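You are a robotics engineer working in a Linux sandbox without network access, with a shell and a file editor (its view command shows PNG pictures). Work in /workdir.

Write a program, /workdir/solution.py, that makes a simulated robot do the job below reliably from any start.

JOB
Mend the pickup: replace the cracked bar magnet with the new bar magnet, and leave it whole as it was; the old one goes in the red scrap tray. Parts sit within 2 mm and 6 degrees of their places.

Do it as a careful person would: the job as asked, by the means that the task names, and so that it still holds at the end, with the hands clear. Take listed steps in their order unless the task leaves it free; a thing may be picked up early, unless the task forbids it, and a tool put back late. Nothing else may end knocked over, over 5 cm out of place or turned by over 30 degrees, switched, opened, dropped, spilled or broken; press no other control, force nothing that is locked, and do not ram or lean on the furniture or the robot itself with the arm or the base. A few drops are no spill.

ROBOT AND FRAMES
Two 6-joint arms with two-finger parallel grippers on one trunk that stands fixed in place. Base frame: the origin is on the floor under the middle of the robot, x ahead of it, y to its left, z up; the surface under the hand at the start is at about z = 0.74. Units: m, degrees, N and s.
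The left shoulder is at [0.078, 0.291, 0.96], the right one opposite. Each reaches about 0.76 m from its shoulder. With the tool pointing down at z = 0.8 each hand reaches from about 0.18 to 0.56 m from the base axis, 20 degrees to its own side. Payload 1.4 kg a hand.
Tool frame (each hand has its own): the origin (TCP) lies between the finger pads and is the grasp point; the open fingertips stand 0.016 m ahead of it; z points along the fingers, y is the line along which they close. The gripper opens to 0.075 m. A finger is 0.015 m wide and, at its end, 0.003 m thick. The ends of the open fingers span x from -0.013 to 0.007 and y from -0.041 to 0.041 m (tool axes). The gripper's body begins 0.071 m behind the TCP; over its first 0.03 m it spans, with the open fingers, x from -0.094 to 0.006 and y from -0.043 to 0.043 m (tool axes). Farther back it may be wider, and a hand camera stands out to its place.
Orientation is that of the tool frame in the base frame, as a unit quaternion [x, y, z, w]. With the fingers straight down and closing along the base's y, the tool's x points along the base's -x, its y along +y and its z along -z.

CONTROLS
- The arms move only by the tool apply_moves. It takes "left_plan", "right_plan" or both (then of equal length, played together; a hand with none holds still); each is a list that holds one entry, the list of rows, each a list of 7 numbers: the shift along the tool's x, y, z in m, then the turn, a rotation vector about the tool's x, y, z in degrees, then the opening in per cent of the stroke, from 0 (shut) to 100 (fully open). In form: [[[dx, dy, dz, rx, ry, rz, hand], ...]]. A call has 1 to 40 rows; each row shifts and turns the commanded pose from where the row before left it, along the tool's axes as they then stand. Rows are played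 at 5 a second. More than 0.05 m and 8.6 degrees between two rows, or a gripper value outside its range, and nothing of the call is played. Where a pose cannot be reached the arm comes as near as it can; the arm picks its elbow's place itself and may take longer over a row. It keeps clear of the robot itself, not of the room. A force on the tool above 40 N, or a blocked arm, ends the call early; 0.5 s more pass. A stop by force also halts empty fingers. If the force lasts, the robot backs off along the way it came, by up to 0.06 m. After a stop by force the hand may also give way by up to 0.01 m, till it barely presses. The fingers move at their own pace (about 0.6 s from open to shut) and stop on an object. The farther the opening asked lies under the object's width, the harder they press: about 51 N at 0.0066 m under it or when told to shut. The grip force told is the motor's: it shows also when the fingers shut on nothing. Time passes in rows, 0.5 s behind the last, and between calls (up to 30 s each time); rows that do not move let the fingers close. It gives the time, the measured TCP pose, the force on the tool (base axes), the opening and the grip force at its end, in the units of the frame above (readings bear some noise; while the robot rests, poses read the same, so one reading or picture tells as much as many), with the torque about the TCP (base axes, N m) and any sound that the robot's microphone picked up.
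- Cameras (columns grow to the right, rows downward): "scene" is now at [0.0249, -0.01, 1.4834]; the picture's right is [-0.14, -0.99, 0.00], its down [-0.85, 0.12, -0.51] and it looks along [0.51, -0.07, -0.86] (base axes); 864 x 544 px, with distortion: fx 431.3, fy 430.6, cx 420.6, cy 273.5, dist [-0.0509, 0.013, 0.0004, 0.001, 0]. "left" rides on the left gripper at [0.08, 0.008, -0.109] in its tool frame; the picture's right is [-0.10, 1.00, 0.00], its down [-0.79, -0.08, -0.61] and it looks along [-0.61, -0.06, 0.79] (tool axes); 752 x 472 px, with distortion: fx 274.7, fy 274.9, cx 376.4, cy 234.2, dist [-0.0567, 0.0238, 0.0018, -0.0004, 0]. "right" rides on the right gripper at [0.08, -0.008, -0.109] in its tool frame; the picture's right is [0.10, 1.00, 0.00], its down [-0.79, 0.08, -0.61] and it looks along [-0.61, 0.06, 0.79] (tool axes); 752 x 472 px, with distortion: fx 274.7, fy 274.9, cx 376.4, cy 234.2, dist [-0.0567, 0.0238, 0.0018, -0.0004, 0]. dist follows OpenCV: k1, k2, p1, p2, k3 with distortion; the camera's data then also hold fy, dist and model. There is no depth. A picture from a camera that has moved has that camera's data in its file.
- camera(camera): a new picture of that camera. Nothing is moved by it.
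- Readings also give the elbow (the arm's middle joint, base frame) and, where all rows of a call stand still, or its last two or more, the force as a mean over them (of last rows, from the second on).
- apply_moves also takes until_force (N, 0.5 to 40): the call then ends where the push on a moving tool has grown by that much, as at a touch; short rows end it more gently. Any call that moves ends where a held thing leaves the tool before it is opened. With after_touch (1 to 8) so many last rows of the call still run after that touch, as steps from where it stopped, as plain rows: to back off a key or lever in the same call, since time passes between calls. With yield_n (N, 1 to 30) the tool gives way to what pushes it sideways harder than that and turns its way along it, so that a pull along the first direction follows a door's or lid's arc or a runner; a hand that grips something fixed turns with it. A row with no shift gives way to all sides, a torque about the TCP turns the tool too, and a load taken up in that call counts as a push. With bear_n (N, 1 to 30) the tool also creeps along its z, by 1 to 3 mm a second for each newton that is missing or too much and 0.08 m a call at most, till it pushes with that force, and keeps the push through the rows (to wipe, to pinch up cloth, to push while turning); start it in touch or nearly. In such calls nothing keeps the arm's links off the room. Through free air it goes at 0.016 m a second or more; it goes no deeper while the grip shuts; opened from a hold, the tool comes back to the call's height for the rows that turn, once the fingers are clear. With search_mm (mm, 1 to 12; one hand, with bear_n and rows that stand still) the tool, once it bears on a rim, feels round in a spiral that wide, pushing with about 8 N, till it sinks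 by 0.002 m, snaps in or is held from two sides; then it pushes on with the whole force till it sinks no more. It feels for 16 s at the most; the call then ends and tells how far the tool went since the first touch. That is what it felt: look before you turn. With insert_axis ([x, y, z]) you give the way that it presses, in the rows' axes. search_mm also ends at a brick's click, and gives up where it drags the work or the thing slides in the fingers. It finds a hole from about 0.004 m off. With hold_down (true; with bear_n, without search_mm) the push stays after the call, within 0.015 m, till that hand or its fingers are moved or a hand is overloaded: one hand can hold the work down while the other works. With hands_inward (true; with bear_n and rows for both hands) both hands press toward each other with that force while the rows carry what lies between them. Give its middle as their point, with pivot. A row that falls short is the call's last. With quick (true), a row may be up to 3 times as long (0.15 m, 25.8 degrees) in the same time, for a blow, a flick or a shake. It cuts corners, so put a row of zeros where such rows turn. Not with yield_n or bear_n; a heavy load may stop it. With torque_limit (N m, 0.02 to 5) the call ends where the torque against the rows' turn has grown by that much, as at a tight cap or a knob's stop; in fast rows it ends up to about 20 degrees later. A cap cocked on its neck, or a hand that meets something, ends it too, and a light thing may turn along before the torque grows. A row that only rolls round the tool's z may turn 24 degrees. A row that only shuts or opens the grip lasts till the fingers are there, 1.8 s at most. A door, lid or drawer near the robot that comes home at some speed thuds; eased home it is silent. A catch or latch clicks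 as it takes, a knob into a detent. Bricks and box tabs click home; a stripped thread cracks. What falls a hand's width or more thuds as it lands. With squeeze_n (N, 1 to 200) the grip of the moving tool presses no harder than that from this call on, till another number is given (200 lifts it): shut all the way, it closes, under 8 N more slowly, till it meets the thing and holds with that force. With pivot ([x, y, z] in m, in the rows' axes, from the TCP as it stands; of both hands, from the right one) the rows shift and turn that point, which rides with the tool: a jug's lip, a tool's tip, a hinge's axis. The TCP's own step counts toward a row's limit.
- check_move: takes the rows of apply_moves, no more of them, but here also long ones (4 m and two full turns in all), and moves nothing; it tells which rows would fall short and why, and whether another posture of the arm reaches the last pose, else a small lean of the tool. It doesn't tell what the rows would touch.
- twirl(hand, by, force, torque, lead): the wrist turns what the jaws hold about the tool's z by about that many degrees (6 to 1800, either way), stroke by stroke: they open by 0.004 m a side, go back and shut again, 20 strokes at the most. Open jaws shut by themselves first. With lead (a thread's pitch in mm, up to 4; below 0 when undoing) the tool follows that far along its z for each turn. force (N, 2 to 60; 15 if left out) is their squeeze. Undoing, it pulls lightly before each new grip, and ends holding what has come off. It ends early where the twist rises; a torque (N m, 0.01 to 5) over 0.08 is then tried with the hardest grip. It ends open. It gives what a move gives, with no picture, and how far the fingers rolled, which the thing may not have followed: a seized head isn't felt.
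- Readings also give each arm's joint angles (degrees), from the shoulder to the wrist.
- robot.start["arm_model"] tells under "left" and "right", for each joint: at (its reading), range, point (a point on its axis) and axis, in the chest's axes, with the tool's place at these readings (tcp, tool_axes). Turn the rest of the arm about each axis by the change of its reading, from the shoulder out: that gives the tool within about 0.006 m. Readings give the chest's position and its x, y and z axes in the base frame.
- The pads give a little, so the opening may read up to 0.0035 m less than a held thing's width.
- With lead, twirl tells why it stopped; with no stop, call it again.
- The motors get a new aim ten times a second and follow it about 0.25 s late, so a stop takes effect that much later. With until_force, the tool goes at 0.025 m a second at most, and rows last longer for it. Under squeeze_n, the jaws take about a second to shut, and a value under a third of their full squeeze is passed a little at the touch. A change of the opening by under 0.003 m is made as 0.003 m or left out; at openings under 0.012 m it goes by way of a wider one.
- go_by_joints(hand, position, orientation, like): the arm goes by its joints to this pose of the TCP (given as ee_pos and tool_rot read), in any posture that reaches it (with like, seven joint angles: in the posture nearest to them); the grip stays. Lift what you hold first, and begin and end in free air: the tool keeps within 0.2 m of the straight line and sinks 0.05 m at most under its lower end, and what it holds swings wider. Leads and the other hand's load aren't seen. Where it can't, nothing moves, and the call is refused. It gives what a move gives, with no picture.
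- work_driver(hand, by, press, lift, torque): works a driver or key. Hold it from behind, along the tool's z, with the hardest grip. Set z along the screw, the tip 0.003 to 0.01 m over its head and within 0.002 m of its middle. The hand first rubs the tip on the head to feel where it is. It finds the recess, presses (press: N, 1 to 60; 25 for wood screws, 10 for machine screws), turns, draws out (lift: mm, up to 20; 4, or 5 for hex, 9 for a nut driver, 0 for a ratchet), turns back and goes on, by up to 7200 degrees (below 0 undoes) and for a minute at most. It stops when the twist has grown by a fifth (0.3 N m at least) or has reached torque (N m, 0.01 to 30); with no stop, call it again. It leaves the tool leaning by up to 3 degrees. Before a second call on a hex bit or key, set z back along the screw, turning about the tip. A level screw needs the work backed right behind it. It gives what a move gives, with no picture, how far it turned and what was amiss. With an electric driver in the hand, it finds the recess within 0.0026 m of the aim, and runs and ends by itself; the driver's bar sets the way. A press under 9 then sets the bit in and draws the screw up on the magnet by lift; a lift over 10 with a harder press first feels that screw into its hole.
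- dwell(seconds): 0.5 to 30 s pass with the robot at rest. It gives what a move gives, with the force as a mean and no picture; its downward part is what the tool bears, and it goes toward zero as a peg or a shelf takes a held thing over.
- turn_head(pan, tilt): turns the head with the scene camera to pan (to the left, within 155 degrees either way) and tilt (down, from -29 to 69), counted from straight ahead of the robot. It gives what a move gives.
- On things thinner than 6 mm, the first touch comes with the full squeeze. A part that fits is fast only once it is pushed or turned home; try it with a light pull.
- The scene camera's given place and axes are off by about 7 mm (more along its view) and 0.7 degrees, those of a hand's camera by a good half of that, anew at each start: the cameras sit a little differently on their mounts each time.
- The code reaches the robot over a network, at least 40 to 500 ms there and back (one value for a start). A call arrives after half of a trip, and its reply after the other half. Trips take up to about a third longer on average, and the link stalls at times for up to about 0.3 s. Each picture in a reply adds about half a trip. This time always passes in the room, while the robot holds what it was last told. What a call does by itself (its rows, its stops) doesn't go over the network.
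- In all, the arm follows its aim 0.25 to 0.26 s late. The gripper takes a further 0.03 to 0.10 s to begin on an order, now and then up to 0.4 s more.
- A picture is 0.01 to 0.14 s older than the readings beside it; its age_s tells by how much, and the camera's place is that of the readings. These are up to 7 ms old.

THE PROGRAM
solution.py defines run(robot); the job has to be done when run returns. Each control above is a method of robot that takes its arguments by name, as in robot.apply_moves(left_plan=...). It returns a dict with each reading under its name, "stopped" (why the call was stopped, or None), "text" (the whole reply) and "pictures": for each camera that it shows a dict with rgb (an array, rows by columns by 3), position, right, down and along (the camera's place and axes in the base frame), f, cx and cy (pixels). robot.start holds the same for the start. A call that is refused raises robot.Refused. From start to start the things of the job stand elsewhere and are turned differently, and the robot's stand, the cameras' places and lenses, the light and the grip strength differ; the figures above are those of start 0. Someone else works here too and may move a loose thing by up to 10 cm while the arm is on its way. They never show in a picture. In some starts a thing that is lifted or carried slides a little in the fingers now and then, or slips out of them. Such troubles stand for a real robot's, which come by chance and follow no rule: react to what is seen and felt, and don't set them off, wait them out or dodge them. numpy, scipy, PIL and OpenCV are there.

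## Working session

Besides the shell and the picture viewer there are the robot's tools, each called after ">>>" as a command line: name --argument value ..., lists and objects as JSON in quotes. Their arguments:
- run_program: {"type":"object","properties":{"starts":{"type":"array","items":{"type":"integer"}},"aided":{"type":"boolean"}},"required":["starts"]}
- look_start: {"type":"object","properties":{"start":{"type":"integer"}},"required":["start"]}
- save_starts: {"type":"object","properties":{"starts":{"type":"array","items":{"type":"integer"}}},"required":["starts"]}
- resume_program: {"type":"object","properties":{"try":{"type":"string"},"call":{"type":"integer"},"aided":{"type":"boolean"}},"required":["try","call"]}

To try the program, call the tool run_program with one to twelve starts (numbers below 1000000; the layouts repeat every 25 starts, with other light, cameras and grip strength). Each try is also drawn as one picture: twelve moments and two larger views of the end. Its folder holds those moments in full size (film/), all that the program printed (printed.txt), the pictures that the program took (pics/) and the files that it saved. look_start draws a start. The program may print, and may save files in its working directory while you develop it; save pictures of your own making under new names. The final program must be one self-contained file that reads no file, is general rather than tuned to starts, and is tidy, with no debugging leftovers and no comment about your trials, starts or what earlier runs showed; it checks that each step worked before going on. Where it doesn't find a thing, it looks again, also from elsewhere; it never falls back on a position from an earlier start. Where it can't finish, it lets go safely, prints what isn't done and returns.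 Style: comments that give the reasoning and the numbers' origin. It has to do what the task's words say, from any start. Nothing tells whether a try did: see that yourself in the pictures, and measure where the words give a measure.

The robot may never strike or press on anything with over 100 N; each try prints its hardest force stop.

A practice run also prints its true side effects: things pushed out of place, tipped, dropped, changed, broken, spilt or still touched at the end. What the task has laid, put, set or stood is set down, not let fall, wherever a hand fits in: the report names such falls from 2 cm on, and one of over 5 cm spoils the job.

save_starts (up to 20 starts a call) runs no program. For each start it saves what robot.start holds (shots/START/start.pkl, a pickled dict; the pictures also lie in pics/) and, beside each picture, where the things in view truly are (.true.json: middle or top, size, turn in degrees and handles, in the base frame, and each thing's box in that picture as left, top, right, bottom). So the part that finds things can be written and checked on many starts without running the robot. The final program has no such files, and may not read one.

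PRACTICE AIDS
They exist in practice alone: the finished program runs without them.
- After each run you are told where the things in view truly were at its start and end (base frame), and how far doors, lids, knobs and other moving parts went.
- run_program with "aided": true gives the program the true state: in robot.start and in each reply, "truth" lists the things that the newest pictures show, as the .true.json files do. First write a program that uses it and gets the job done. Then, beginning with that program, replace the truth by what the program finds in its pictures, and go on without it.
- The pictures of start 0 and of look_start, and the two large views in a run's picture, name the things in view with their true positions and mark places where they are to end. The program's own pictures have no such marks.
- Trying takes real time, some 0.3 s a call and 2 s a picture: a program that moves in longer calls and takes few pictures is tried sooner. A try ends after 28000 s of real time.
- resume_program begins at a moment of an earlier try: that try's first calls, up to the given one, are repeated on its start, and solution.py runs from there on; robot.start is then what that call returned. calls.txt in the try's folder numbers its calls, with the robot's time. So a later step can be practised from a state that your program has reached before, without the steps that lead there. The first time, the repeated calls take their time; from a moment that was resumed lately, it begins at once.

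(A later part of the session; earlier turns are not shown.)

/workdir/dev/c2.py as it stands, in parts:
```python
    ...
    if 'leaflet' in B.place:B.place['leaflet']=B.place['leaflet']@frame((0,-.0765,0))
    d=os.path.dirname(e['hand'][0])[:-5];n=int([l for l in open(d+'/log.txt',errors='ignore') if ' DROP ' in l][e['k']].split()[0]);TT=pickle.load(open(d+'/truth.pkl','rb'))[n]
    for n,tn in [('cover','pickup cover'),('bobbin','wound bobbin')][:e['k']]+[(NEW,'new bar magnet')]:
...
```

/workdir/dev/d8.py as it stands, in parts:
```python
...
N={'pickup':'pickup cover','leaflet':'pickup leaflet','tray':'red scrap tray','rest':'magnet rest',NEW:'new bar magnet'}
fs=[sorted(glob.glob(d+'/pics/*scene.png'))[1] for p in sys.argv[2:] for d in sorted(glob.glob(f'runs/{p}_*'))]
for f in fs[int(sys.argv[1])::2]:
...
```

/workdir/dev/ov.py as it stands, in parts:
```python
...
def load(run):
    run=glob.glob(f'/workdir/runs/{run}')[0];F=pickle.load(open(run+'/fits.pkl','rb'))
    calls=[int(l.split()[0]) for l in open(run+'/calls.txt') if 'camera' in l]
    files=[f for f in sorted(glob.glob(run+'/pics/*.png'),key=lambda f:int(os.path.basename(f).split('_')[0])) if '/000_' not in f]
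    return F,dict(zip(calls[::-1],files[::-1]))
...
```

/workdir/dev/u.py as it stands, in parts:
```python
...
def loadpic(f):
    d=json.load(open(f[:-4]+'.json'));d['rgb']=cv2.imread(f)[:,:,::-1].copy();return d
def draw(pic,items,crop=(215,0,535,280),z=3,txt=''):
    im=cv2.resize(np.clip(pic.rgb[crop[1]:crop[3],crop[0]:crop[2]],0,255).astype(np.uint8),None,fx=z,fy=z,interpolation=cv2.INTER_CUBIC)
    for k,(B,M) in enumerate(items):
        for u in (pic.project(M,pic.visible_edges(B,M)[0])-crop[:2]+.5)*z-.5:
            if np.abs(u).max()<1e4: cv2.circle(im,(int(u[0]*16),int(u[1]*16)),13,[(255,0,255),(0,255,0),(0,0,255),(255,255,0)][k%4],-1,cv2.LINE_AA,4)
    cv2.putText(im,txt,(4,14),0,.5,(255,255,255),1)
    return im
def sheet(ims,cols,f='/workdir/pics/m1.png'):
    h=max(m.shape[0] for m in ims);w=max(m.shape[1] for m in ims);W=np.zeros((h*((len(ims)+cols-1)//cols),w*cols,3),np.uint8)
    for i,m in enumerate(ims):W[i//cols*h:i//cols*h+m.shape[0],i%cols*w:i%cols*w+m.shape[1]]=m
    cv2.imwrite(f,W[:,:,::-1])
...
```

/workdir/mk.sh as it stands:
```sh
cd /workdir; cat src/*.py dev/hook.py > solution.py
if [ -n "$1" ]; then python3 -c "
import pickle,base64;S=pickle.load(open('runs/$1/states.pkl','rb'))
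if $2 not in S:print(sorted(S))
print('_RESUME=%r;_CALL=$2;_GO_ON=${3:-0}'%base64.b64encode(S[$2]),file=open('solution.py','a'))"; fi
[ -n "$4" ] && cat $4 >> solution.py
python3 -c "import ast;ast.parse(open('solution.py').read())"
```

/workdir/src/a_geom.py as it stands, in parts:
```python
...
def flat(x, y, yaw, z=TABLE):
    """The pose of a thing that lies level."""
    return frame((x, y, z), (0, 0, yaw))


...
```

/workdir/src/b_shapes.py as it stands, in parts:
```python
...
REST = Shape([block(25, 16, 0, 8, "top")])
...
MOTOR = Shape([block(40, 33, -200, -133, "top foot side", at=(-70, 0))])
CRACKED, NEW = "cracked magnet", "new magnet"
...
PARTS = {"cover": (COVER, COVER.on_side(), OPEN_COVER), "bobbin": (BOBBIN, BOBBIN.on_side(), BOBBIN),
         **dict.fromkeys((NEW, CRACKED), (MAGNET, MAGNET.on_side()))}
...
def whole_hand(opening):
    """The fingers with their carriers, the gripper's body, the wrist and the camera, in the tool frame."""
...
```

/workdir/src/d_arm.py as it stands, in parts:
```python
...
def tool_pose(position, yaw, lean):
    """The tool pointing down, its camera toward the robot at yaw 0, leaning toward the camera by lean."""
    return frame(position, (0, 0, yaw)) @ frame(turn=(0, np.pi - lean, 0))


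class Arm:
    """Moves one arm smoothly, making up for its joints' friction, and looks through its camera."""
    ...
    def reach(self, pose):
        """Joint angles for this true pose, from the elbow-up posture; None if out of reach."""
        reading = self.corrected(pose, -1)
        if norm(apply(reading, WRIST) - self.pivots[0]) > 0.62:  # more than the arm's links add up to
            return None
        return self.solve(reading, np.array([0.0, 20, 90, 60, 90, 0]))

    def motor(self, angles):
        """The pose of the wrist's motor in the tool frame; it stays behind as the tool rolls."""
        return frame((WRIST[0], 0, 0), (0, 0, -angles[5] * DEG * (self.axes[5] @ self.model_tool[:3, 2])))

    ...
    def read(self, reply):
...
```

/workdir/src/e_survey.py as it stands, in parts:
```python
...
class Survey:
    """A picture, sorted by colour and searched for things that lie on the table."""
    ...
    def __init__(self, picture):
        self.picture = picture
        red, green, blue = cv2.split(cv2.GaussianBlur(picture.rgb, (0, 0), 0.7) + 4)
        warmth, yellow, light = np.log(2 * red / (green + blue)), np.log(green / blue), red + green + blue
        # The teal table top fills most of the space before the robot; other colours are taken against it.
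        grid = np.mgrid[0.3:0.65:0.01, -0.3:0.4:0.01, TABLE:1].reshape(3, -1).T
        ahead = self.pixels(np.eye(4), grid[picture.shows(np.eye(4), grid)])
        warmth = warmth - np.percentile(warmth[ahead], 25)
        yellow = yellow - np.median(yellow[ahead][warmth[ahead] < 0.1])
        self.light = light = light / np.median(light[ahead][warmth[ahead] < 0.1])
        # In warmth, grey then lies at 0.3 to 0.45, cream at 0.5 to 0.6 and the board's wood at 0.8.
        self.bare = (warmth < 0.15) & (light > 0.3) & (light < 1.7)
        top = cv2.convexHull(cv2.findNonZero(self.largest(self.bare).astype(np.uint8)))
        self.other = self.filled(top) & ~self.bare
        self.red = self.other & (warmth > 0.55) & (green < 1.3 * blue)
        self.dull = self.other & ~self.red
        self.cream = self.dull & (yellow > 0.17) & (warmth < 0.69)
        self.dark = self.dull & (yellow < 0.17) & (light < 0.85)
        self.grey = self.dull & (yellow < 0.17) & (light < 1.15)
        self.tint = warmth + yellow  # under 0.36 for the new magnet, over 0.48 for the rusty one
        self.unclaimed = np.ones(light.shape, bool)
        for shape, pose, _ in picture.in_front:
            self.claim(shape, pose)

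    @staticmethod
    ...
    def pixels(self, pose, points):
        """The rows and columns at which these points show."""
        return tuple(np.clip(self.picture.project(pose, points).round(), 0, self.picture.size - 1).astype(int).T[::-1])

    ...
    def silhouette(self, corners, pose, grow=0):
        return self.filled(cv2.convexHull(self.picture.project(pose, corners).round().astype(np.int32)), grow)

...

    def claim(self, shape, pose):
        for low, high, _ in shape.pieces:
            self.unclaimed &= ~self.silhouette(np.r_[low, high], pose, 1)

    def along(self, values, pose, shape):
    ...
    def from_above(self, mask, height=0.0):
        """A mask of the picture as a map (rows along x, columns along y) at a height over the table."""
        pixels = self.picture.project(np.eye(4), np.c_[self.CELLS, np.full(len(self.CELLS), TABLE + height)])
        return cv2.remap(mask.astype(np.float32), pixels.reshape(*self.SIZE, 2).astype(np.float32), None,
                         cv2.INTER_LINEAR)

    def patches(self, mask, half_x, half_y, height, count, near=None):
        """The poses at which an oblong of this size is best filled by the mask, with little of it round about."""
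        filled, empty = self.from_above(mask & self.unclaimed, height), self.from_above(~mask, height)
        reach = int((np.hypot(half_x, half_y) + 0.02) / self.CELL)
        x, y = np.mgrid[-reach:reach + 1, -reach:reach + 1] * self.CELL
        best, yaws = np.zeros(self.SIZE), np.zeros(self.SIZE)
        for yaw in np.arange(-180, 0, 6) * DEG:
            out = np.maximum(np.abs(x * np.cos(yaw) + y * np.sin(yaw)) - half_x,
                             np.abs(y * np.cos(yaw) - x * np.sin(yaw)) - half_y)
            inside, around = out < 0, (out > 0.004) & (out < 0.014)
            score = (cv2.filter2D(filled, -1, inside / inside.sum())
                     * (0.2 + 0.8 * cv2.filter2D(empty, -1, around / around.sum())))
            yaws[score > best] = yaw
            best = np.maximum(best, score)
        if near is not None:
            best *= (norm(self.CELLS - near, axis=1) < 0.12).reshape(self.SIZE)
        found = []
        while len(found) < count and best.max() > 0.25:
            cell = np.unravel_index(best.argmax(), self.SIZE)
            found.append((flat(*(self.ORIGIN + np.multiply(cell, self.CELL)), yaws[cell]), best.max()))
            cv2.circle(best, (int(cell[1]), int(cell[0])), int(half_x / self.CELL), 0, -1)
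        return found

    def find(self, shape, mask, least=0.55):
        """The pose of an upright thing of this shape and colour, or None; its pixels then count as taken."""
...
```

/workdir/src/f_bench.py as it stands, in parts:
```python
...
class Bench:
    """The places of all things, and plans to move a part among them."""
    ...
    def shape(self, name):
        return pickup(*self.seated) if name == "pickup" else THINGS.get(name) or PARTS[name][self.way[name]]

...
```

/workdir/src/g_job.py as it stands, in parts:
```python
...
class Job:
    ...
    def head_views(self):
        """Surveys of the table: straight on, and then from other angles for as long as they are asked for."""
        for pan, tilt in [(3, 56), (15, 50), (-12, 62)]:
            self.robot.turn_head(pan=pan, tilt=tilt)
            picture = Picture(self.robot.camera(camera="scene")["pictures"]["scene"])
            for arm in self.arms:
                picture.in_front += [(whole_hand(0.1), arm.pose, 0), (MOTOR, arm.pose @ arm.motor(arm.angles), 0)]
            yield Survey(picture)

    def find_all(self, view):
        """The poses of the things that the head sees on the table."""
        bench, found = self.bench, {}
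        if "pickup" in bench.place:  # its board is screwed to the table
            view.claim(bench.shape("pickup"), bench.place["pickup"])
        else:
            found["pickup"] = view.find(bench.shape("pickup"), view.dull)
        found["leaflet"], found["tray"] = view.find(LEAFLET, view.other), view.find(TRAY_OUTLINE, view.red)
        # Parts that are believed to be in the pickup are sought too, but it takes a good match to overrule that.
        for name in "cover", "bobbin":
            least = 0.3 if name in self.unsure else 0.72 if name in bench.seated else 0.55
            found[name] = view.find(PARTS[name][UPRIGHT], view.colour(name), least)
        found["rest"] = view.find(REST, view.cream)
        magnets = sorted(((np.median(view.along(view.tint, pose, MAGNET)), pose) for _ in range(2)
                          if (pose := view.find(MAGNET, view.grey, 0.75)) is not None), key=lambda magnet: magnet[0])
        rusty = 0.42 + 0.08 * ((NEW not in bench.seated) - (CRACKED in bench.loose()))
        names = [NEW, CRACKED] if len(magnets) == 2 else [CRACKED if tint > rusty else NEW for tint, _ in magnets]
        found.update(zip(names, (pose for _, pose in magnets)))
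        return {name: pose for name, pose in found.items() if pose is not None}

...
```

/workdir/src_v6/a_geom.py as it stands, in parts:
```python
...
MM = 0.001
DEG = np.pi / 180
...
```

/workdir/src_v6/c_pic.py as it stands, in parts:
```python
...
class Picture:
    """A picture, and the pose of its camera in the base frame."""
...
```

```bash
cd /workdir; python3 - <<'EOF'
p='src/e_survey.py';s=open(p).read()
s=s.replace("""        filled, empty = self.from_above(mask & self.unclaimed, height), self.from_above(~mask, height)
""","""        filled = self.from_above(mask & self.unclaimed, height)
        empty = self.from_above(self.bare + 0.6 * (self.other & ~mask), height)
""").replace("with little of it round about.","with the table round it.")
open(p,'w').write(s)
EOF
export OMP_NUM_THREADS=1; (python3 dev/d8.py 0 043 044 049 > /tmp/a.txt 2>&1 &  python3 dev/d8.py 1 043 044 049 > /tmp/b.txt 2>&1; wait); cat /tmp/a.txt /tmp/b.txt | sed 's/\[.*\]//' | cut -c1-130; cat /tmp/a.txt /tmp/b.txt | grep -o '\[.*\]' | tr -d '[],' | python3 -c "
import sys
L=[sorted(map(float,l.split()))[::-1] for l in sys.stdin];print(sorted(l[0] for l in L)[:5],sorted(l[1] for l in L)[-8:])"
```

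```text
0  |pic 9 14 0 |lea 5 16 0 |tra 10 11 -0 |res 9 12 0 |new 7 13 -0  cov 0.28 bob 0.56 mag  tint 0.32 9s
17  |pic -9 6 0 |lea -8 8 0 |tra -9 5 0 |res -10 5 -0 |new -10 5 0  cov 0.25 bob 0.20 mag  tint 0.27 9s
21  |pic -5 0 0 |lea 0 2 0 |tra -3 1 -0 |res -4 0 -1 |new -5 0 -0  cov 0.25 bob 0.02 mag  tint 0.31 9s
24  |pic -7 4 1 |lea -1 6 0 |tra -6 6 1 |res -7 6 -0 |new -6 4 0  cov 0.18 bob 0.38 mag  tint 0.31 9s
4  |pic -7 14 0 |lea -8 16 1 |tra -8 13 0 |res -8 13 -0 |new -9 13 -0  cov 0.29 bob 0.43 mag  tint 0.34 9s
6  |pic -8 -5 0 |lea -3 -1 0 |tra -7 -2 1 |res -7 -4 -0 |new -7 -6 1  cov 0.26 bob 0.32 mag  tint 0.36 8s
27  |pic -8 0 -0 |leaflet FALSE |tra -10 4 0 |new -7 -2 0 MISS cov 0.00 bob 0.21 mag  tint 0.31 8s
33  |pic 0 8 -0 |lea 0 9 -0 |tra 1 5 -0 |res 0 7 0 |new 1 9 0  cov 0.26 bob 0.31 mag  tint 0.33 9s
36  |pic -3 -12 0 |lea -1 -12 -0 |tra -2 -13 1 |res -3 -12 -0 |new -4 -12 -0  cov 0.26 bob 0.25 mag  tint 0.31 9s
38  |pic 4 3 1 |lea 0 4 1 |tra 8 0 1 |res 5 0 -0 |new 3 1 1  cov 0.26 bob 0.21 mag  tint 0.29 9s
40  |pic -6 7 -0 |leaflet FALSE |tra -7 3 0 |res -8 5 -0 |new -8 6 0  cov 0.30 bob 0.36 mag  tint 0.33 9s
43  |pic -7 3 -0 |lea 0 6 0 |tra -9 4 -0 |res -9 4 -1 |new -8 3 -0  cov 0.29 bob 0.39 mag  tint 0.34 9s
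50  |pic 3 2 -0 |lea 6 3 -0 |tra 1 2 -0 |res 1 2 -1 |new 2 2 -1  cov 0.27 bob 0.31 mag  tint 0.28 9s
52  |pic 7 7 -1 |leaflet FALSE |tra 4 3 -0 |res 4 5 0 |new 5 9 -0 |cracked magnet FALSE  cov 0.30 bob 0.52 mag  tint 0.29 9s
54  |pic 4 3 -0 |lea 0 1 0 |tra 3 -2 1 |res 2 0 -0 |new 2 3 -1  cov 0.27 bob 0.30 mag  tint 0.34 9s
56  |pic 1 17 0 |lea 4 22 0 |tra 3 19 1 |res 2 17 0 |new 1 15 1  cov 0.26 bob 0.38 mag  tint 0.32 10s
58  |pic 11 -5 -1 |lea 15 -5 -1 |tra 9 -5 -1 |bobbin FALSE |res 9 -4 -1 |new 12 -5 -0  cov 0.23 bob 0.79 mag  tint 0.29 9s
60  |pic -4 4 0 |lea 1 6 0 |tra -4 5 0 |res -3 5 -0 |new -3 4 0  cov 0.29 bob 0.20 mag  tint 0.34 9s
1  |pic 14 11 1 |lea 4 8 1 |tra 16 5 0 |res 13 5 1 |new 13 7 1  cov 0.30 bob 0.33 mag  tint 0.29 9s
19  |pic 0 8 -0 |lea 0 8 0 |tra 0 7 0 |res -1 7 -0 |new 0 7 0  cov 0.29 bob 0.36 mag  tint 0.28 9s
22  |pic -5 -13 -0 |lea 2 -12 0 |tra -4 -11 -0 |res -5 -12 -0 |new -6 -12 0  cov 0.29 bob 0.29 mag  tint 0.28 9s
3  |pic 6 -2 -0 |lea 7 -2 0 |tra 5 -4 -0 |res 4 -3 -0 |new 4 -2 -0  cov 0.27 bob 0.25 mag  tint 0.31 9s
5  |pic -2 -7 -1 |lea 9 -6 -1 |tra -7 -4 -1 |res -4 -5 -0 |new -2 -4 -0  cov 0.27 bob 0.23 mag  tint 0.29 9s
9  |pic 4 -6 0 |lea 6 -5 0 |tra 6 -8 1 |res 4 -7 0 |new 4 -7 0  cov 0.30 bob 0.44 mag  tint 0.33 9s
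32  |pic 7 6 0 |lea 9 8 0 |tra 8 5 0 |res 7 6 0 |new 7 5 0 |cracked magnet FALSE  cov 0.26 bob 0.56 mag  tint 0.27 9s
35  |pic -1 -3 0 |lea 3 0 0 |tra -1 -1 0 |res -1 -2 1 |new -1 -3 1  cov 0.28 bob 0.26 mag  tint 0.29 9s
37  |pic -6 4 0 |lea -3 8 1 |tra -3 6 1 |new -3 4 1 MISS cov 0.00 bob 0.43 mag  tint 0.35 9s
39  |pic -12 6 -0 |lea -5 11 -0 |tra -12 9 1 |res -11 7 0 |new -11 6 0  cov 0.25 bob 0.08 mag  tint 0.33 9s
42  |pic 4 2 0 |lea 0 4 0 |tra 7 -3 1 |res 4 0 1 |new 7 0 1  cov 0.27 bob 0.31 mag  tint 0.31 9s
49  |pic -10 -1 -0 |lea -5 0 -1 |tra -14 -2 -0 |res -13 -1 -0 |new -10 -1 -0  cov 0.20 bob 0.42 mag  tint 0.27 9s
51  |pic -3 -6 -0 |lea 0 -6 0 |tra -5 -7 -0 |res -4 -6 -0 |new -4 -7 0  cov 0.25 bob 0.25 mag  tint 0.32 9s
53  |pic 7 -4 0 |lea 9 -4 -0 |tra 7 -6 0 |res 6 -5 -0 |new 5 -4 -1  cov 0.26 bob 0.25 mag  tint 0.33 9s
55  |pic 12 12 -0 |lea 10 12 0 |tra 10 7 0 |res 9 9 -0 |new 9 9 0  cov 0.29 bob 0.54 mag  tint 0.23 9s
57  |pic 7 3 0 |lea 12 6 0 |tra 8 4 0 |res 7 4 0 |new 7 4 0  cov 0.24 bob 0.37 mag  tint 0.36 10s
59  |pic -11 17 -0 |lea -9 18 0 |tra -13 16 -0 |res -12 16 -0 |new -13 16 -0  cov 0.27 bob 0.37 mag  tint 0.32 9s
74  |pic 0 -4 0 |lea 4 -1 -0 |tra 0 -3 0 |res -1 -2 0 |new 0 -3 0  cov 0.20 bob 0.34 mag  tint 0.32 9s
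[0.86, 0.89, 0.91, 0.91, 0.91] [0.4, 0.41, 0.43, 0.59, 0.69, 0.77, 0.8, 0.95]
```

```bash
cd /workdir; cat > dev/d18.py <<'EOF'
exec(open('/workdir/dev/u.py').read())
class Rb: pass
r=Rb();r.start=pickle.load(open('/workdir/shots/0/start.pkl','rb'))
arms=[Arm(r,'left'),Arm(r,'right')];ims=[]
for d in sys.argv[1:]:
    f=sorted(glob.glob(f'runs/{d}/pics/*scene.png'))[1]
    J=Job.__new__(Job);J.bench=Bench(arms);J.unsure={};p=Picture(loadpic(f))
    for a in arms:
        P=tool_pose((0.21, 0.33 if a.hand == "left" else -0.33, 1.0), 0, 10 * DEG);p.in_front+=[(whole_hand(.1),P,0),(MOTOR,P@a.motor(a.reach(P)),0)]
    V=Survey(p);F=J.find_all(V);print(d,{n:(1000*M[:2,3]).round() for n,M in F.items()})
    ims.append(draw(p,[(J.bench.shape(n),M) for n,M in F.items() if n in PARTS],(120,150,700,380),1.3,d))
    p.rgb=p.rgb*.3+120*np.dstack([V.red|V.cream,V.cream|V.grey,V.dark])+30*V.bare[...,None];ims.append(draw(p,[],(120,150,700,380),1.3))
sheet(ims,2)
EOF
python3 dev/d18.py 049_start52 049_start58 044_start32 044_start27 044_start37
```

```text
049_start52 {'pickup': array([552.00, 137.00]), 'leaflet': array([647.00, 266.00]), 'tray': array([560.00, -157.00]), 'rest': array([479.00, -35.00]), 'new magnet': array([458.00, 214.00]), 'cracked magnet': array([482.00, 496.00])}
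049_start58 {'pickup': array([507.00,  75.00]), 'leaflet': array([634.00, 206.00]), 'tray': array([514.00, -216.00]), 'bobbin': array([482.00, -515.00]), 'rest': array([435.00, -95.00]), 'new magnet': array([556.00, 175.00])}
044_start32 {'pickup': array([503.00,  86.00]), 'leaflet': array([591.00, 257.00]), 'tray': array([514.00, -205.00]), 'rest': array([433.00, -84.00]), 'new magnet': array([366.00, -135.00]), 'cracked magnet': array([488.00, -469.00])}
044_start27 {'pickup': array([536.00, 129.00]), 'leaflet': array([648.00, 262.00]), 'tray': array([545.00, -156.00]), 'new magnet': array([444.00, 203.00])}
044_start37 {'pickup': array([488.00, 134.00]), 'leaflet': array([571.00, 259.00]), 'tray': array([501.00, -153.00]), 'new magnet': array([381.00, -115.00])}
```

View /workdir/pics/m1.png

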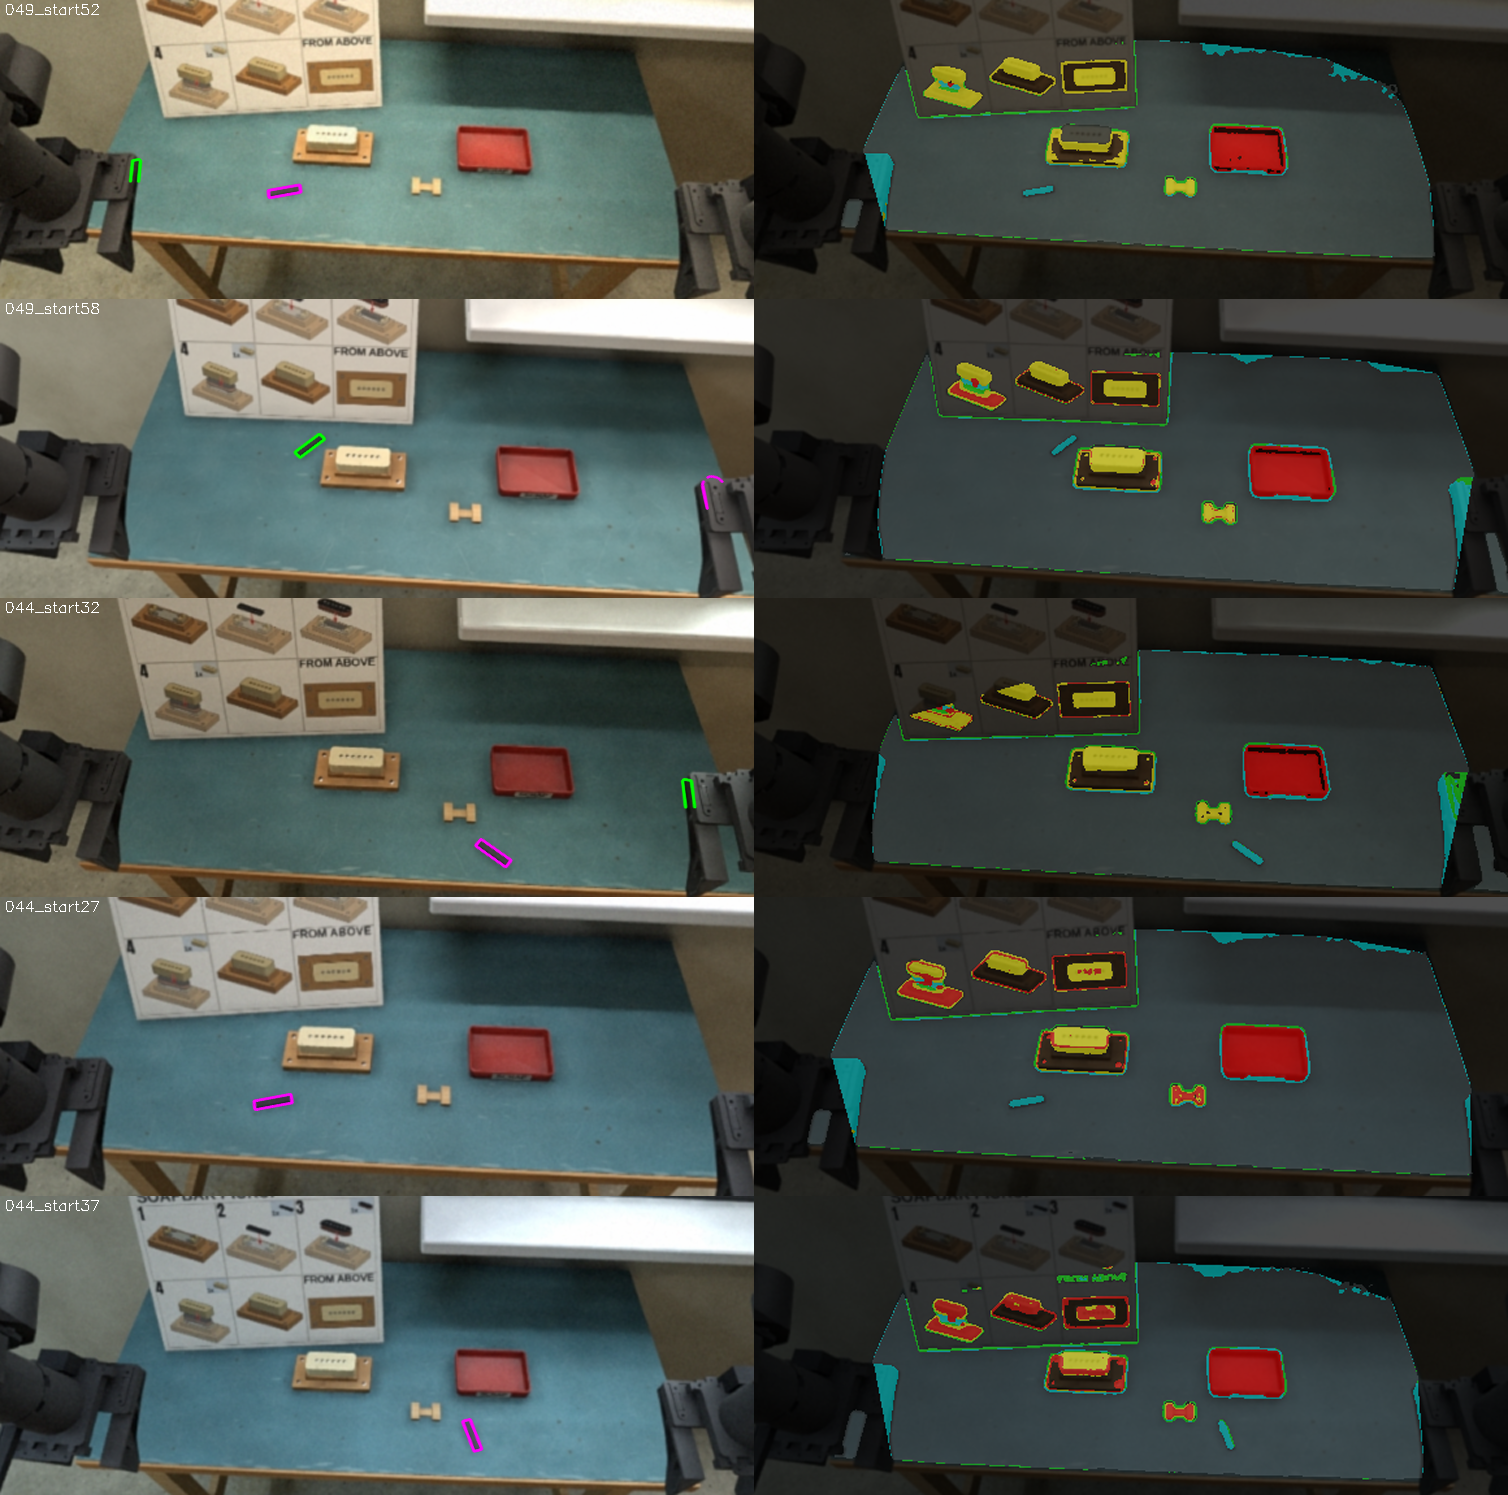

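```bash
cd /workdir; cat > dev/d19.py <<'EOF'
exec(open('/workdir/dev/u.py').read())
src=open('src/e_survey.py').read().replace("self.tint =","self.w,self.y,self.gb=warmth,yellow,np.log(green/blue);self.tint =");exec(src)
R={}
for f in [sorted(glob.glob(d+'/pics/*scene.png'))[1] for p in ('043','044','049') for d in sorted(glob.glob(f'runs/{p}_*'))]:
    d=f.split('/pics')[0];L=[l for l in open(d+'/log.txt') if 'SURVEY' in l][0].split('SURVEY ')[1]
    P={' '.join(w.split()[:-3]):flat(float(w.split()[-3])*MM,float(w.split()[-2])*MM,float(w.split()[-1])*DEG) for w in L.split(';')}
    V=Survey(Picture(loadpic(f)))
    for n,k,a,b in(('tray','tray',(-.04,0,.003),(.04,0,.003)),('covtop','pickup',(-.035,.01,.05),(.035,.01,.05)),('covside','pickup',(-.035,-.018,.039),(.035,-.018,.039)),('board','pickup',(-.04,-.029,.015),(.04,-.029,.015)),('rest','rest',(.019,-.008,.008),(.019,.008,.008)),('new',NEW,(-.02,0,.006),(.02,0,.006))):
        px=V.pixels(P[k],np.linspace(a,b,20));R.setdefault(n,[]).append([np.median(x[px]) for x in(V.w,V.y,V.light,V.gb)])
for n,v in R.items():print(n,*(np.percentile(v,[0,10,50,90,100],axis=0).T),sep=' | ')
EOF
python3 dev/d19.py
```

```text
tray | [  0.87   0.95   1.11   1.25   1.29] | [ -0.02   0.05   0.10   0.13   0.14] | [  0.85   0.89   0.99   1.20   1.32] | [  0.00   0.05   0.10   0.19   0.21]
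covtop | [  0.28   0.38   0.50   0.53   0.54] | [  0.07   0.20   0.24   0.25   0.26] | [  1.54   1.72   1.84   1.92   1.97] | [  0.13   0.18   0.26   0.31   0.32]
covside | [  0.55   0.58   0.61   0.65   0.68] | [  0.33   0.34   0.37   0.39   0.44] | [  0.67   0.76   0.83   0.99   1.05] | [  0.24   0.32   0.40   0.45   0.48]
board | [  0.71   0.75   0.78   0.81   0.83] | [  0.38   0.39   0.41   0.43   0.44] | [  0.89   1.03   1.12   1.17   1.19] | [  0.31   0.38   0.44   0.49   0.51]
rest | [  0.48   0.54   0.62   0.66   0.68] | [  0.26   0.27   0.31   0.32   0.35] | [  1.48   1.52   1.62   1.72   1.94] | [  0.22   0.27   0.32   0.38   0.41]
new | [  0.26   0.28   0.31   0.33   0.34] | [ -0.04  -0.01   0.00   0.02   0.02] | [  0.49   0.52   0.63   0.75   0.80] | [ -0.08  -0.04   0.02   0.08   0.09]
```

```bash
cd /workdir; python3 - <<'EOF'
p='src/e_survey.py';s=open(p).read()
s=s.replace("self.red = self.other & (warmth > 0.55) & (green < 1.3 * blue)","self.red = self.other & (warmth > 0.65) & (yellow < 0.23)")
s=s.replace("self.cream = self.dull & (yellow > 0.17) & (warmth < 0.69)","self.cream = self.dull & ((yellow > 0.17) | (red > 254)) & (warmth < 0.69)  # overexposed, it turns white")
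s=s.replace("cream at 0.5 to 0.6 and the board's wood at 0.8.","cream at 0.5 to 0.6, the board's wood at 0.8 and red at 1.1.")
s=s.replace("""        for shape, pose, _ in picture.in_front:
            self.claim(shape, pose)
""","""        for shape, pose, margin in picture.in_front:
            self.claim(shape, pose, 1 + int(margin * picture.focal[0] / norm((pose - picture.pose)[:3, 3])))
""")
s=s.replace("""    def claim(self, shape, pose):
        for low, high, _ in shape.pieces:
            self.unclaimed &= ~self.silhouette(np.r_[low, high], pose, 1)
""","""    def claim(self, shape, pose, grow=1):
        for low, high, _ in shape.pieces:
            self.unclaimed &= ~self.silhouette(np.r_[low, high], pose, grow)
""")
open(p,'w').write(s)
p='src/g_job.py';s=open(p).read()
s=s.replace("""                picture.in_front += [(whole_hand(0.1), arm.pose, 0), (MOTOR, arm.pose @ arm.motor(arm.angles), 0)]
""","""                picture.in_front += [(whole_hand(0.075), arm.pose, 0.02), (MOTOR, arm.pose @ arm.motor(arm.angles), 0.02)]
""")
s=s.replace("view.find(REST, view.cream)","view.find(REST, view.dull & (view.light > 1.1))")
open(p,'w').write(s)
EOF
sed -i 's/p.in_front+=\[(whole_hand(.1),P,0),(MOTOR,P@a.motor(a.reach(P)),0)\]/p.in_front+=[(whole_hand(.075),P,.02),(MOTOR,P@a.motor(a.reach(P)),.02)]/' dev/d8.py dev/d18.py
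export OMP_NUM_THREADS=1; (python3 dev/d8.py 0 043 044 049 > /tmp/a.txt 2>&1 &  python3 dev/d8.py 1 043 044 049 > /tmp/b.txt 2>&1; wait); cat /tmp/a.txt /tmp/b.txt | sed 's/leaflet FALSE//' | grep 'FALSE\|MISS'; cat /tmp/a.txt /tmp/b.txt | grep -o 'cov .*\]' | tr -d '[],' | python3 -c "
import sys
W=[l.split() for l in sys.stdin];L=[sorted(map(float,w[5:]))[::-1]+[0] for w in W];print(len(L),sorted(l[0] for l in L)[:5],sorted(l[1] for l in L)[-8:],sorted(w[1] for w in W)[-4:],sorted(w[3] for w in W)[-4:])"
```

```text
36 [0.86, 0.89, 0.91, 0.91, 0.91] [0.28, 0.3, 0.4, 0.43, 0.47, 0.93, 0.94, 0.95] ['0.30', '0.30', '0.30', '0.30'] ['0.39', '0.40', '0.42', '0.43']
```

```bash
cd /workdir; sh mk.sh
```

```text
(no output)
```

>>> run_program --starts '[43,55,57,61,62,63,64,65,66,67,68,69]' --aided true

```text
start 43: the program ran to its end; ended at 590 s after 277 calls; force stops 0; side effects: none; picture: runs/050_start43/film.png
truly, at the start (base frame, m): new bar magnet middle [0.503, 0.016, 0.743], turned -116.0 degrees; wound bobbin middle [0.495, 0.13, 0.782], turned -90.0 degrees; pickup cover middle [0.495, 0.13, 0.779], turned -90.0 degrees; red scrap tray top [0.505, -0.16, 0.744], turned -90.0 degrees; magnet rest middle [0.425, -0.04, 0.744], turned -90.0 degrees; red scrap tray middle [0.505, -0.16, 0.752], turned -90.0 degrees
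truly, at the end (base frame, m): wound bobbin middle [0.495, 0.13, 0.782], turned -90.0 degrees; pickup cover middle [0.495, 0.13, 0.779], turned -90.0 degrees; cracked bar magnet middle [0.514, -0.155, 0.747], turned 1.0 degrees; red scrap tray top [0.507, -0.16, 0.744], turned -90.0 degrees; red scrap tray middle [0.507, -0.16, 0.752], turned -90.0 degrees; magnet rest middle [0.425, -0.04, 0.744], turned -90.0 degrees
Done: the new magnet is in the pickup, and the cracked one is in the scrap tray.

start 55: the program ran to its end; ended at 530 s after 247 calls; force stops 0; side effects: none; picture: runs/050_start55/film.png
truly, at the start (base frame, m): new bar magnet middle [0.401, 0.052, 0.743], turned 112.0 degrees; wound bobbin middle [0.545, 0.18, 0.782], turned -90.0 degrees; pickup cover middle [0.545, 0.18, 0.779], turned -90.0 degrees; red scrap tray top [0.555, -0.11, 0.744], turned -90.0 degrees; magnet rest middle [0.475, 0.01, 0.744], turned -90.0 degrees; red scrap tray middle [0.555, -0.11, 0.752], turned -90.0 degrees; pickup leaflet middle [0.748, 0.276, 0.873], turned -90.0 degrees
truly, at the end (base frame, m): wound bobbin middle [0.544, 0.181, 0.782], turned -90.0 degrees; pickup cover middle [0.545, 0.18, 0.779], turned -90.0 degrees; cracked bar magnet middle [0.556, -0.108, 0.747], turned 1.0 degrees; red scrap tray top [0.555, -0.11, 0.744], turned -90.0 degrees
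Done: the new magnet is in the pickup, and the cracked one is in the scrap tray.

start 57: the program ran to its end; ended at 424 s after 234 calls; force stops 0; side effects: none; picture: runs/050_start57/film.png
truly, at the start (base frame, m): new bar magnet middle [0.359, -0.141, 0.743], turned -127.0 degrees; wound bobbin middle [0.495, 0.08, 0.782], turned -90.0 degrees; pickup cover middle [0.495, 0.08, 0.779], turned -90.0 degrees; red scrap tray top [0.505, -0.21, 0.744], turned -90.0 degrees; magnet rest middle [0.425, -0.09, 0.744], turned -90.0 degrees; red scrap tray middle [0.505, -0.21, 0.752], turned -90.0 degrees; pickup leaflet middle [0.658, 0.256, 0.873], turned -85.0 degrees
truly, at the end (base frame, m): wound bobbin middle [0.495, 0.081, 0.782], turned -90.0 degrees; pickup cover middle [0.495, 0.08, 0.779], turned -90.0 degrees; cracked bar magnet middle [0.516, -0.207, 0.747], turned -179.0 degrees; red scrap tray top [0.505, -0.21, 0.744], turned -90.0 degrees; red scrap tray middle [0.505, -0.21, 0.752], turned -90.0 degrees; magnet rest middle [0.425, -0.09, 0.744], turned -90.0 degrees
Done: the new magnet is in the pickup, and the cracked one is in the scrap tray.

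start 61: the program ran to its end; ended at 470 s after 246 calls; force stops 0; side effects: none; picture: runs/050_start61/film.png
truly, at the start (base frame, m): new bar magnet middle [0.358, 0.087, 0.743], turned 107.0 degrees; wound bobbin middle [0.495, 0.18, 0.782], turned -90.0 degrees; pickup cover middle [0.495, 0.18, 0.779], turned -90.0 degrees; red scrap tray top [0.505, -0.11, 0.744], turned -90.0 degrees; magnet rest middle [0.425, 0.01, 0.744], turned -90.0 degrees; red scrap tray middle [0.505, -0.11, 0.752], turned -90.0 degrees; pickup leaflet middle [0.637, 0.329, 0.873], turned -87.0 degrees
truly, at the end (base frame, m): wound bobbin middle [0.495, 0.18, 0.782], turned -90.0 degrees; pickup cover middle [0.495, 0.18, 0.779], turned -90.0 degrees; cracked bar magnet middle [0.512, -0.108, 0.747], turned 1.0 degrees; red scrap tray top [0.505, -0.11, 0.744], turned -90.0 degrees; pickup leaflet middle [0.637, 0.329, 0.873], turned -87.0 degrees; red scrap tray middle [0.505, -0.11, 0.752], turned -90.0 degrees
Done: the new magnet is in the pickup, and the cracked one is in the scrap tray.

start 62: the program ran to its end; ended at 498 s after 266 calls; force stops 0; side effects: none; picture: runs/050_start62/film.png
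truly, at the start (base frame, m): new bar magnet middle [0.384, -0.119, 0.743], turned -163.0 degrees; wound bobbin middle [0.495, 0.13, 0.782], turned -90.0 degrees; pickup cover middle [0.495, 0.13, 0.779], turned -90.0 degrees; red scrap tray top [0.505, -0.16, 0.744], turned -90.0 degrees; magnet rest middle [0.425, -0.04, 0.744], turned -90.0 degrees; red scrap tray middle [0.505, -0.16, 0.752], turned -90.0 degrees
truly, at the end (base frame, m): wound bobbin middle [0.494, 0.13, 0.782], turned -90.0 degrees; pickup cover middle [0.495, 0.13, 0.779], turned -90.0 degrees; cracked bar magnet middle [0.491, -0.163, 0.747], turned -1.0 degrees; red scrap tray top [0.504, -0.16, 0.744], turned -90.0 degrees; red scrap tray middle [0.504, -0.16, 0.752], turned -90.0 degrees; pickup leaflet middle [0.65, 0.258, 0.873], turned -85.0 degrees; magnet rest middle [0.425, -0.04, 0.744], turned -90.0 degrees
Done: the new magnet is in the pickup, and the cracked one is in the scrap tray.

start 63: the program ran to its end; ended at 245 s after 128 calls; force stops 0; side effects: none; picture: runs/050_start63/film.png
truly, at the start (base frame, m): new bar magnet middle [0.458, 0.241, 0.743], turned -157.0 degrees; wound bobbin middle [0.545, 0.18, 0.782], turned -90.0 degrees; pickup cover middle [0.545, 0.18, 0.779], turned -90.0 degrees; red scrap tray top [0.555, -0.11, 0.744], turned -90.0 degrees; magnet rest middle [0.475, 0.01, 0.744], turned -90.0 degrees; red scrap tray middle [0.555, -0.11, 0.752], turned -90.0 degrees; pickup leaflet middle [0.716, 0.339, 0.873], turned -87.0 degrees
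truly, at the end (base frame, m): new bar magnet middle [0.458, 0.241, 0.743], turned -157.0 degrees; wound bobbin middle [0.512, 0.337, 0.746], turned -90.0 degrees; pickup cover middle [0.427, 0.319, 0.751], turned -90.0 degrees; cracked bar magnet middle [0.47, 0.188, 0.743], turned -1.0 degrees; red scrap tray top [0.555, -0.11, 0.744], turned -90.0 degrees
114 the fingers missed the cracked 
115 the right arm does not reach [ 
116 the right arm does not reach [ 
117 the right arm does not reach [ 
118 the right arm does not reach [ 
119 the right arm does not reach [ 
120 the right arm does not reach [ 
121 the right arm does not reach [ 
122 the right arm does not reach [ 
123 the right arm does not reach [ 
124 the right arm does not reach [ 
125 the right arm does not reach [ 
126 the right arm does not reach [ 
Not finished: the cracked magnet is not in the scrap tray; the new magnet is not in the pickup; the pickup is not put together again; the right arm does not reach [0.489 0.124 0.84 ]

start 64: the program ran to its end; ended at 548 s after 261 calls; force stops 0; side effects: none; picture: runs/050_start64/film.png
truly, at the start (base frame, m): new bar magnet middle [0.417, 0.087, 0.743], turned -116.0 degrees; wound bobbin middle [0.545, 0.23, 0.782], turned -90.0 degrees; pickup cover middle [0.545, 0.23, 0.779], turned -90.0 degrees; red scrap tray top [0.555, -0.06, 0.744], turned -90.0 degrees; magnet rest middle [0.475, 0.06, 0.744], turned -90.0 degrees; red scrap tray middle [0.555, -0.06, 0.752], turned -90.0 degrees; pickup leaflet middle [0.702, 0.362, 0.873], turned -86.0 degrees
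truly, at the end (base frame, m): wound bobbin middle [0.545, 0.23, 0.782], turned -90.0 degrees; pickup cover middle [0.545, 0.23, 0.779], turned -90.0 degrees; cracked bar magnet middle [0.564, -0.056, 0.747], turned 0.0 degrees; red scrap tray top [0.556, -0.06, 0.744], turned -90.0 degrees
Done: the new magnet is in the pickup, and the cracked one is in the scrap tray.

start 65: the program ran to its end; ended at 838 s after 378 calls; force stops 0; side effects: none; picture: runs/050_start65/film.png
truly, at the start (base frame, m): new bar magnet middle [0.464, 0.058, 0.743], turned -39.0 degrees; wound bobbin middle [0.545, 0.13, 0.782], turned -90.0 degrees; pickup cover middle [0.545, 0.13, 0.779], turned -90.0 degrees; red scrap tray top [0.555, -0.16, 0.744], turned -90.0 degrees; magnet rest middle [0.475, -0.04, 0.744], turned -90.0 degrees; red scrap tray middle [0.555, -0.16, 0.752], turned -90.0 degrees
truly, at the end (base frame, m): wound bobbin middle [0.545, 0.131, 0.782], turned -90.0 degrees; pickup cover middle [0.545, 0.13, 0.779], turned -90.0 degrees; cracked bar magnet middle [0.564, -0.157, 0.747], turned 0.0 degrees; red scrap tray top [0.555, -0.16, 0.744], turned -90.0 degrees
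209 neither hand can get at the bo 
219 neither hand can get at the bo 
229 neither hand can get at the bo 
242 neither hand can get at the bo 
252 neither hand can get at the bo 
Done: the new magnet is in the pickup, and the cracked one is in the scrap tray.

start 66: the program ran to its end; ended at 458 s after 252 calls; force stops 0; side effects: none; picture: runs/050_start66/film.png
truly, at the start (base frame, m): new bar magnet middle [0.346, 0.155, 0.743], turned -98.0 degrees; wound bobbin middle [0.495, 0.18, 0.782], turned -90.0 degrees; pickup cover middle [0.495, 0.18, 0.779], turned -90.0 degrees; red scrap tray top [0.505, -0.11, 0.744], turned -90.0 degrees; magnet rest middle [0.425, 0.01, 0.744], turned -90.0 degrees; red scrap tray middle [0.505, -0.11, 0.752], turned -90.0 degrees; pickup leaflet middle [0.649, 0.246, 0.873], turned -92.0 degrees
truly, at the end (base frame, m): wound bobbin middle [0.495, 0.18, 0.782], turned -89.0 degrees; pickup cover middle [0.495, 0.18, 0.779], turned -90.0 degrees; cracked bar magnet middle [0.51, -0.106, 0.747], turned 1.0 degrees; red scrap tray top [0.505, -0.11, 0.744], turned -90.0 degrees; red scrap tray middle [0.505, -0.11, 0.752], turned -90.0 degrees
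Done: the new magnet is in the pickup, and the cracked one is in the scrap tray.

start 67: the program ran to its end; ended at 528 s after 279 calls; force stops 0; side effects: none; picture: runs/050_start67/film.png
truly, at the start (base frame, m): new bar magnet middle [0.569, 0.017, 0.743], turned 85.0 degrees; wound bobbin middle [0.495, 0.18, 0.782], turned -90.0 degrees; pickup cover middle [0.495, 0.18, 0.779], turned -90.0 degrees; red scrap tray top [0.505, -0.11, 0.744], turned -90.0 degrees; magnet rest middle [0.425, 0.01, 0.744], turned -90.0 degrees; red scrap tray middle [0.505, -0.11, 0.752], turned -90.0 degrees
truly, at the end (base frame, m): wound bobbin middle [0.495, 0.18, 0.782], turned -90.0 degrees; pickup cover middle [0.495, 0.18, 0.779], turned -90.0 degrees; cracked bar magnet middle [0.517, -0.105, 0.747], turned -179.0 degrees; red scrap tray top [0.506, -0.11, 0.744], turned -90.0 degrees; red scrap tray middle [0.506, -0.11, 0.752], turned -90.0 degrees
Done: the new magnet is in the pickup, and the cracked one is in the scrap tray.

start 68: the program ran to its end; ended at 700 s after 345 calls; force stops 0; side effects: none; picture: runs/050_start68/film.png
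truly, at the start (base frame, m): new bar magnet middle [0.503, 0.016, 0.743], turned -116.0 degrees; wound bobbin middle [0.495, 0.13, 0.782], turned -90.0 degrees; pickup cover middle [0.495, 0.13, 0.779], turned -90.0 degrees; red scrap tray top [0.505, -0.16, 0.744], turned -90.0 degrees; magnet rest middle [0.425, -0.04, 0.744], turned -90.0 degrees; red scrap tray middle [0.505, -0.16, 0.752], turned -90.0 degrees
truly, at the end (base frame, m): wound bobbin middle [0.495, 0.131, 0.782], turned -90.0 degrees; pickup cover middle [0.495, 0.13, 0.779], turned -90.0 degrees; cracked bar magnet middle [0.523, -0.153, 0.747], turned 2.0 degrees; red scrap tray top [0.525, -0.155, 0.744], turned -89.0 degrees; red scrap tray middle [0.525, -0.155, 0.752], turned -89.0 degrees; magnet rest middle [0.425, -0.04, 0.744], turned -90.0 degrees
Done: the new magnet is in the pickup, and the cracked one is in the scrap tray.

start 69: the program ran to its end; ended at 621 s after 253 calls; force stops 0; side effects: none; picture: runs/050_start69/film.png
truly, at the start (base frame, m): new bar magnet middle [0.37, -0.021, 0.743], turned -43.0 degrees; wound bobbin middle [0.495, 0.03, 0.782], turned -90.0 degrees; pickup cover middle [0.495, 0.03, 0.779], turned -90.0 degrees; red scrap tray top [0.463, -0.232, 0.744], turned -4.0 degrees; magnet rest middle [0.425, -0.14, 0.744], turned -90.0 degrees; red scrap tray middle [0.463, -0.232, 0.752], turned -4.0 degrees
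truly, at the end (base frame, m): wound bobbin middle [0.495, 0.03, 0.782], turned -90.0 degrees; pickup cover middle [0.404, 0.154, 0.751], turned -90.0 degrees; cracked bar magnet middle [0.465, -0.231, 0.747], turned 177.0 degrees; red scrap tray top [0.463, -0.231, 0.744], turned -4.0 degrees; red scrap tray middle [0.463, -0.231, 0.752], turned -4.0 degrees; magnet rest middle [0.425, -0.14, 0.744], turned -90.0 degrees
180 the left hand does not see the 
186 the left hand does not see the 
192 the left hand does not see the 
198 the left hand does not see the 
204 the left hand does not see the 
210 the left hand does not see the 
216 the left hand does not see the 
222 the left hand does not see the 
228 the left hand does not see the 
234 the left hand does not see the 
240 the left hand does not see the 
246 the left hand does not see the 
252 the left hand does not see the 
Not finished: the pickup is not put together again; the left hand does not see the pickup where it was
```

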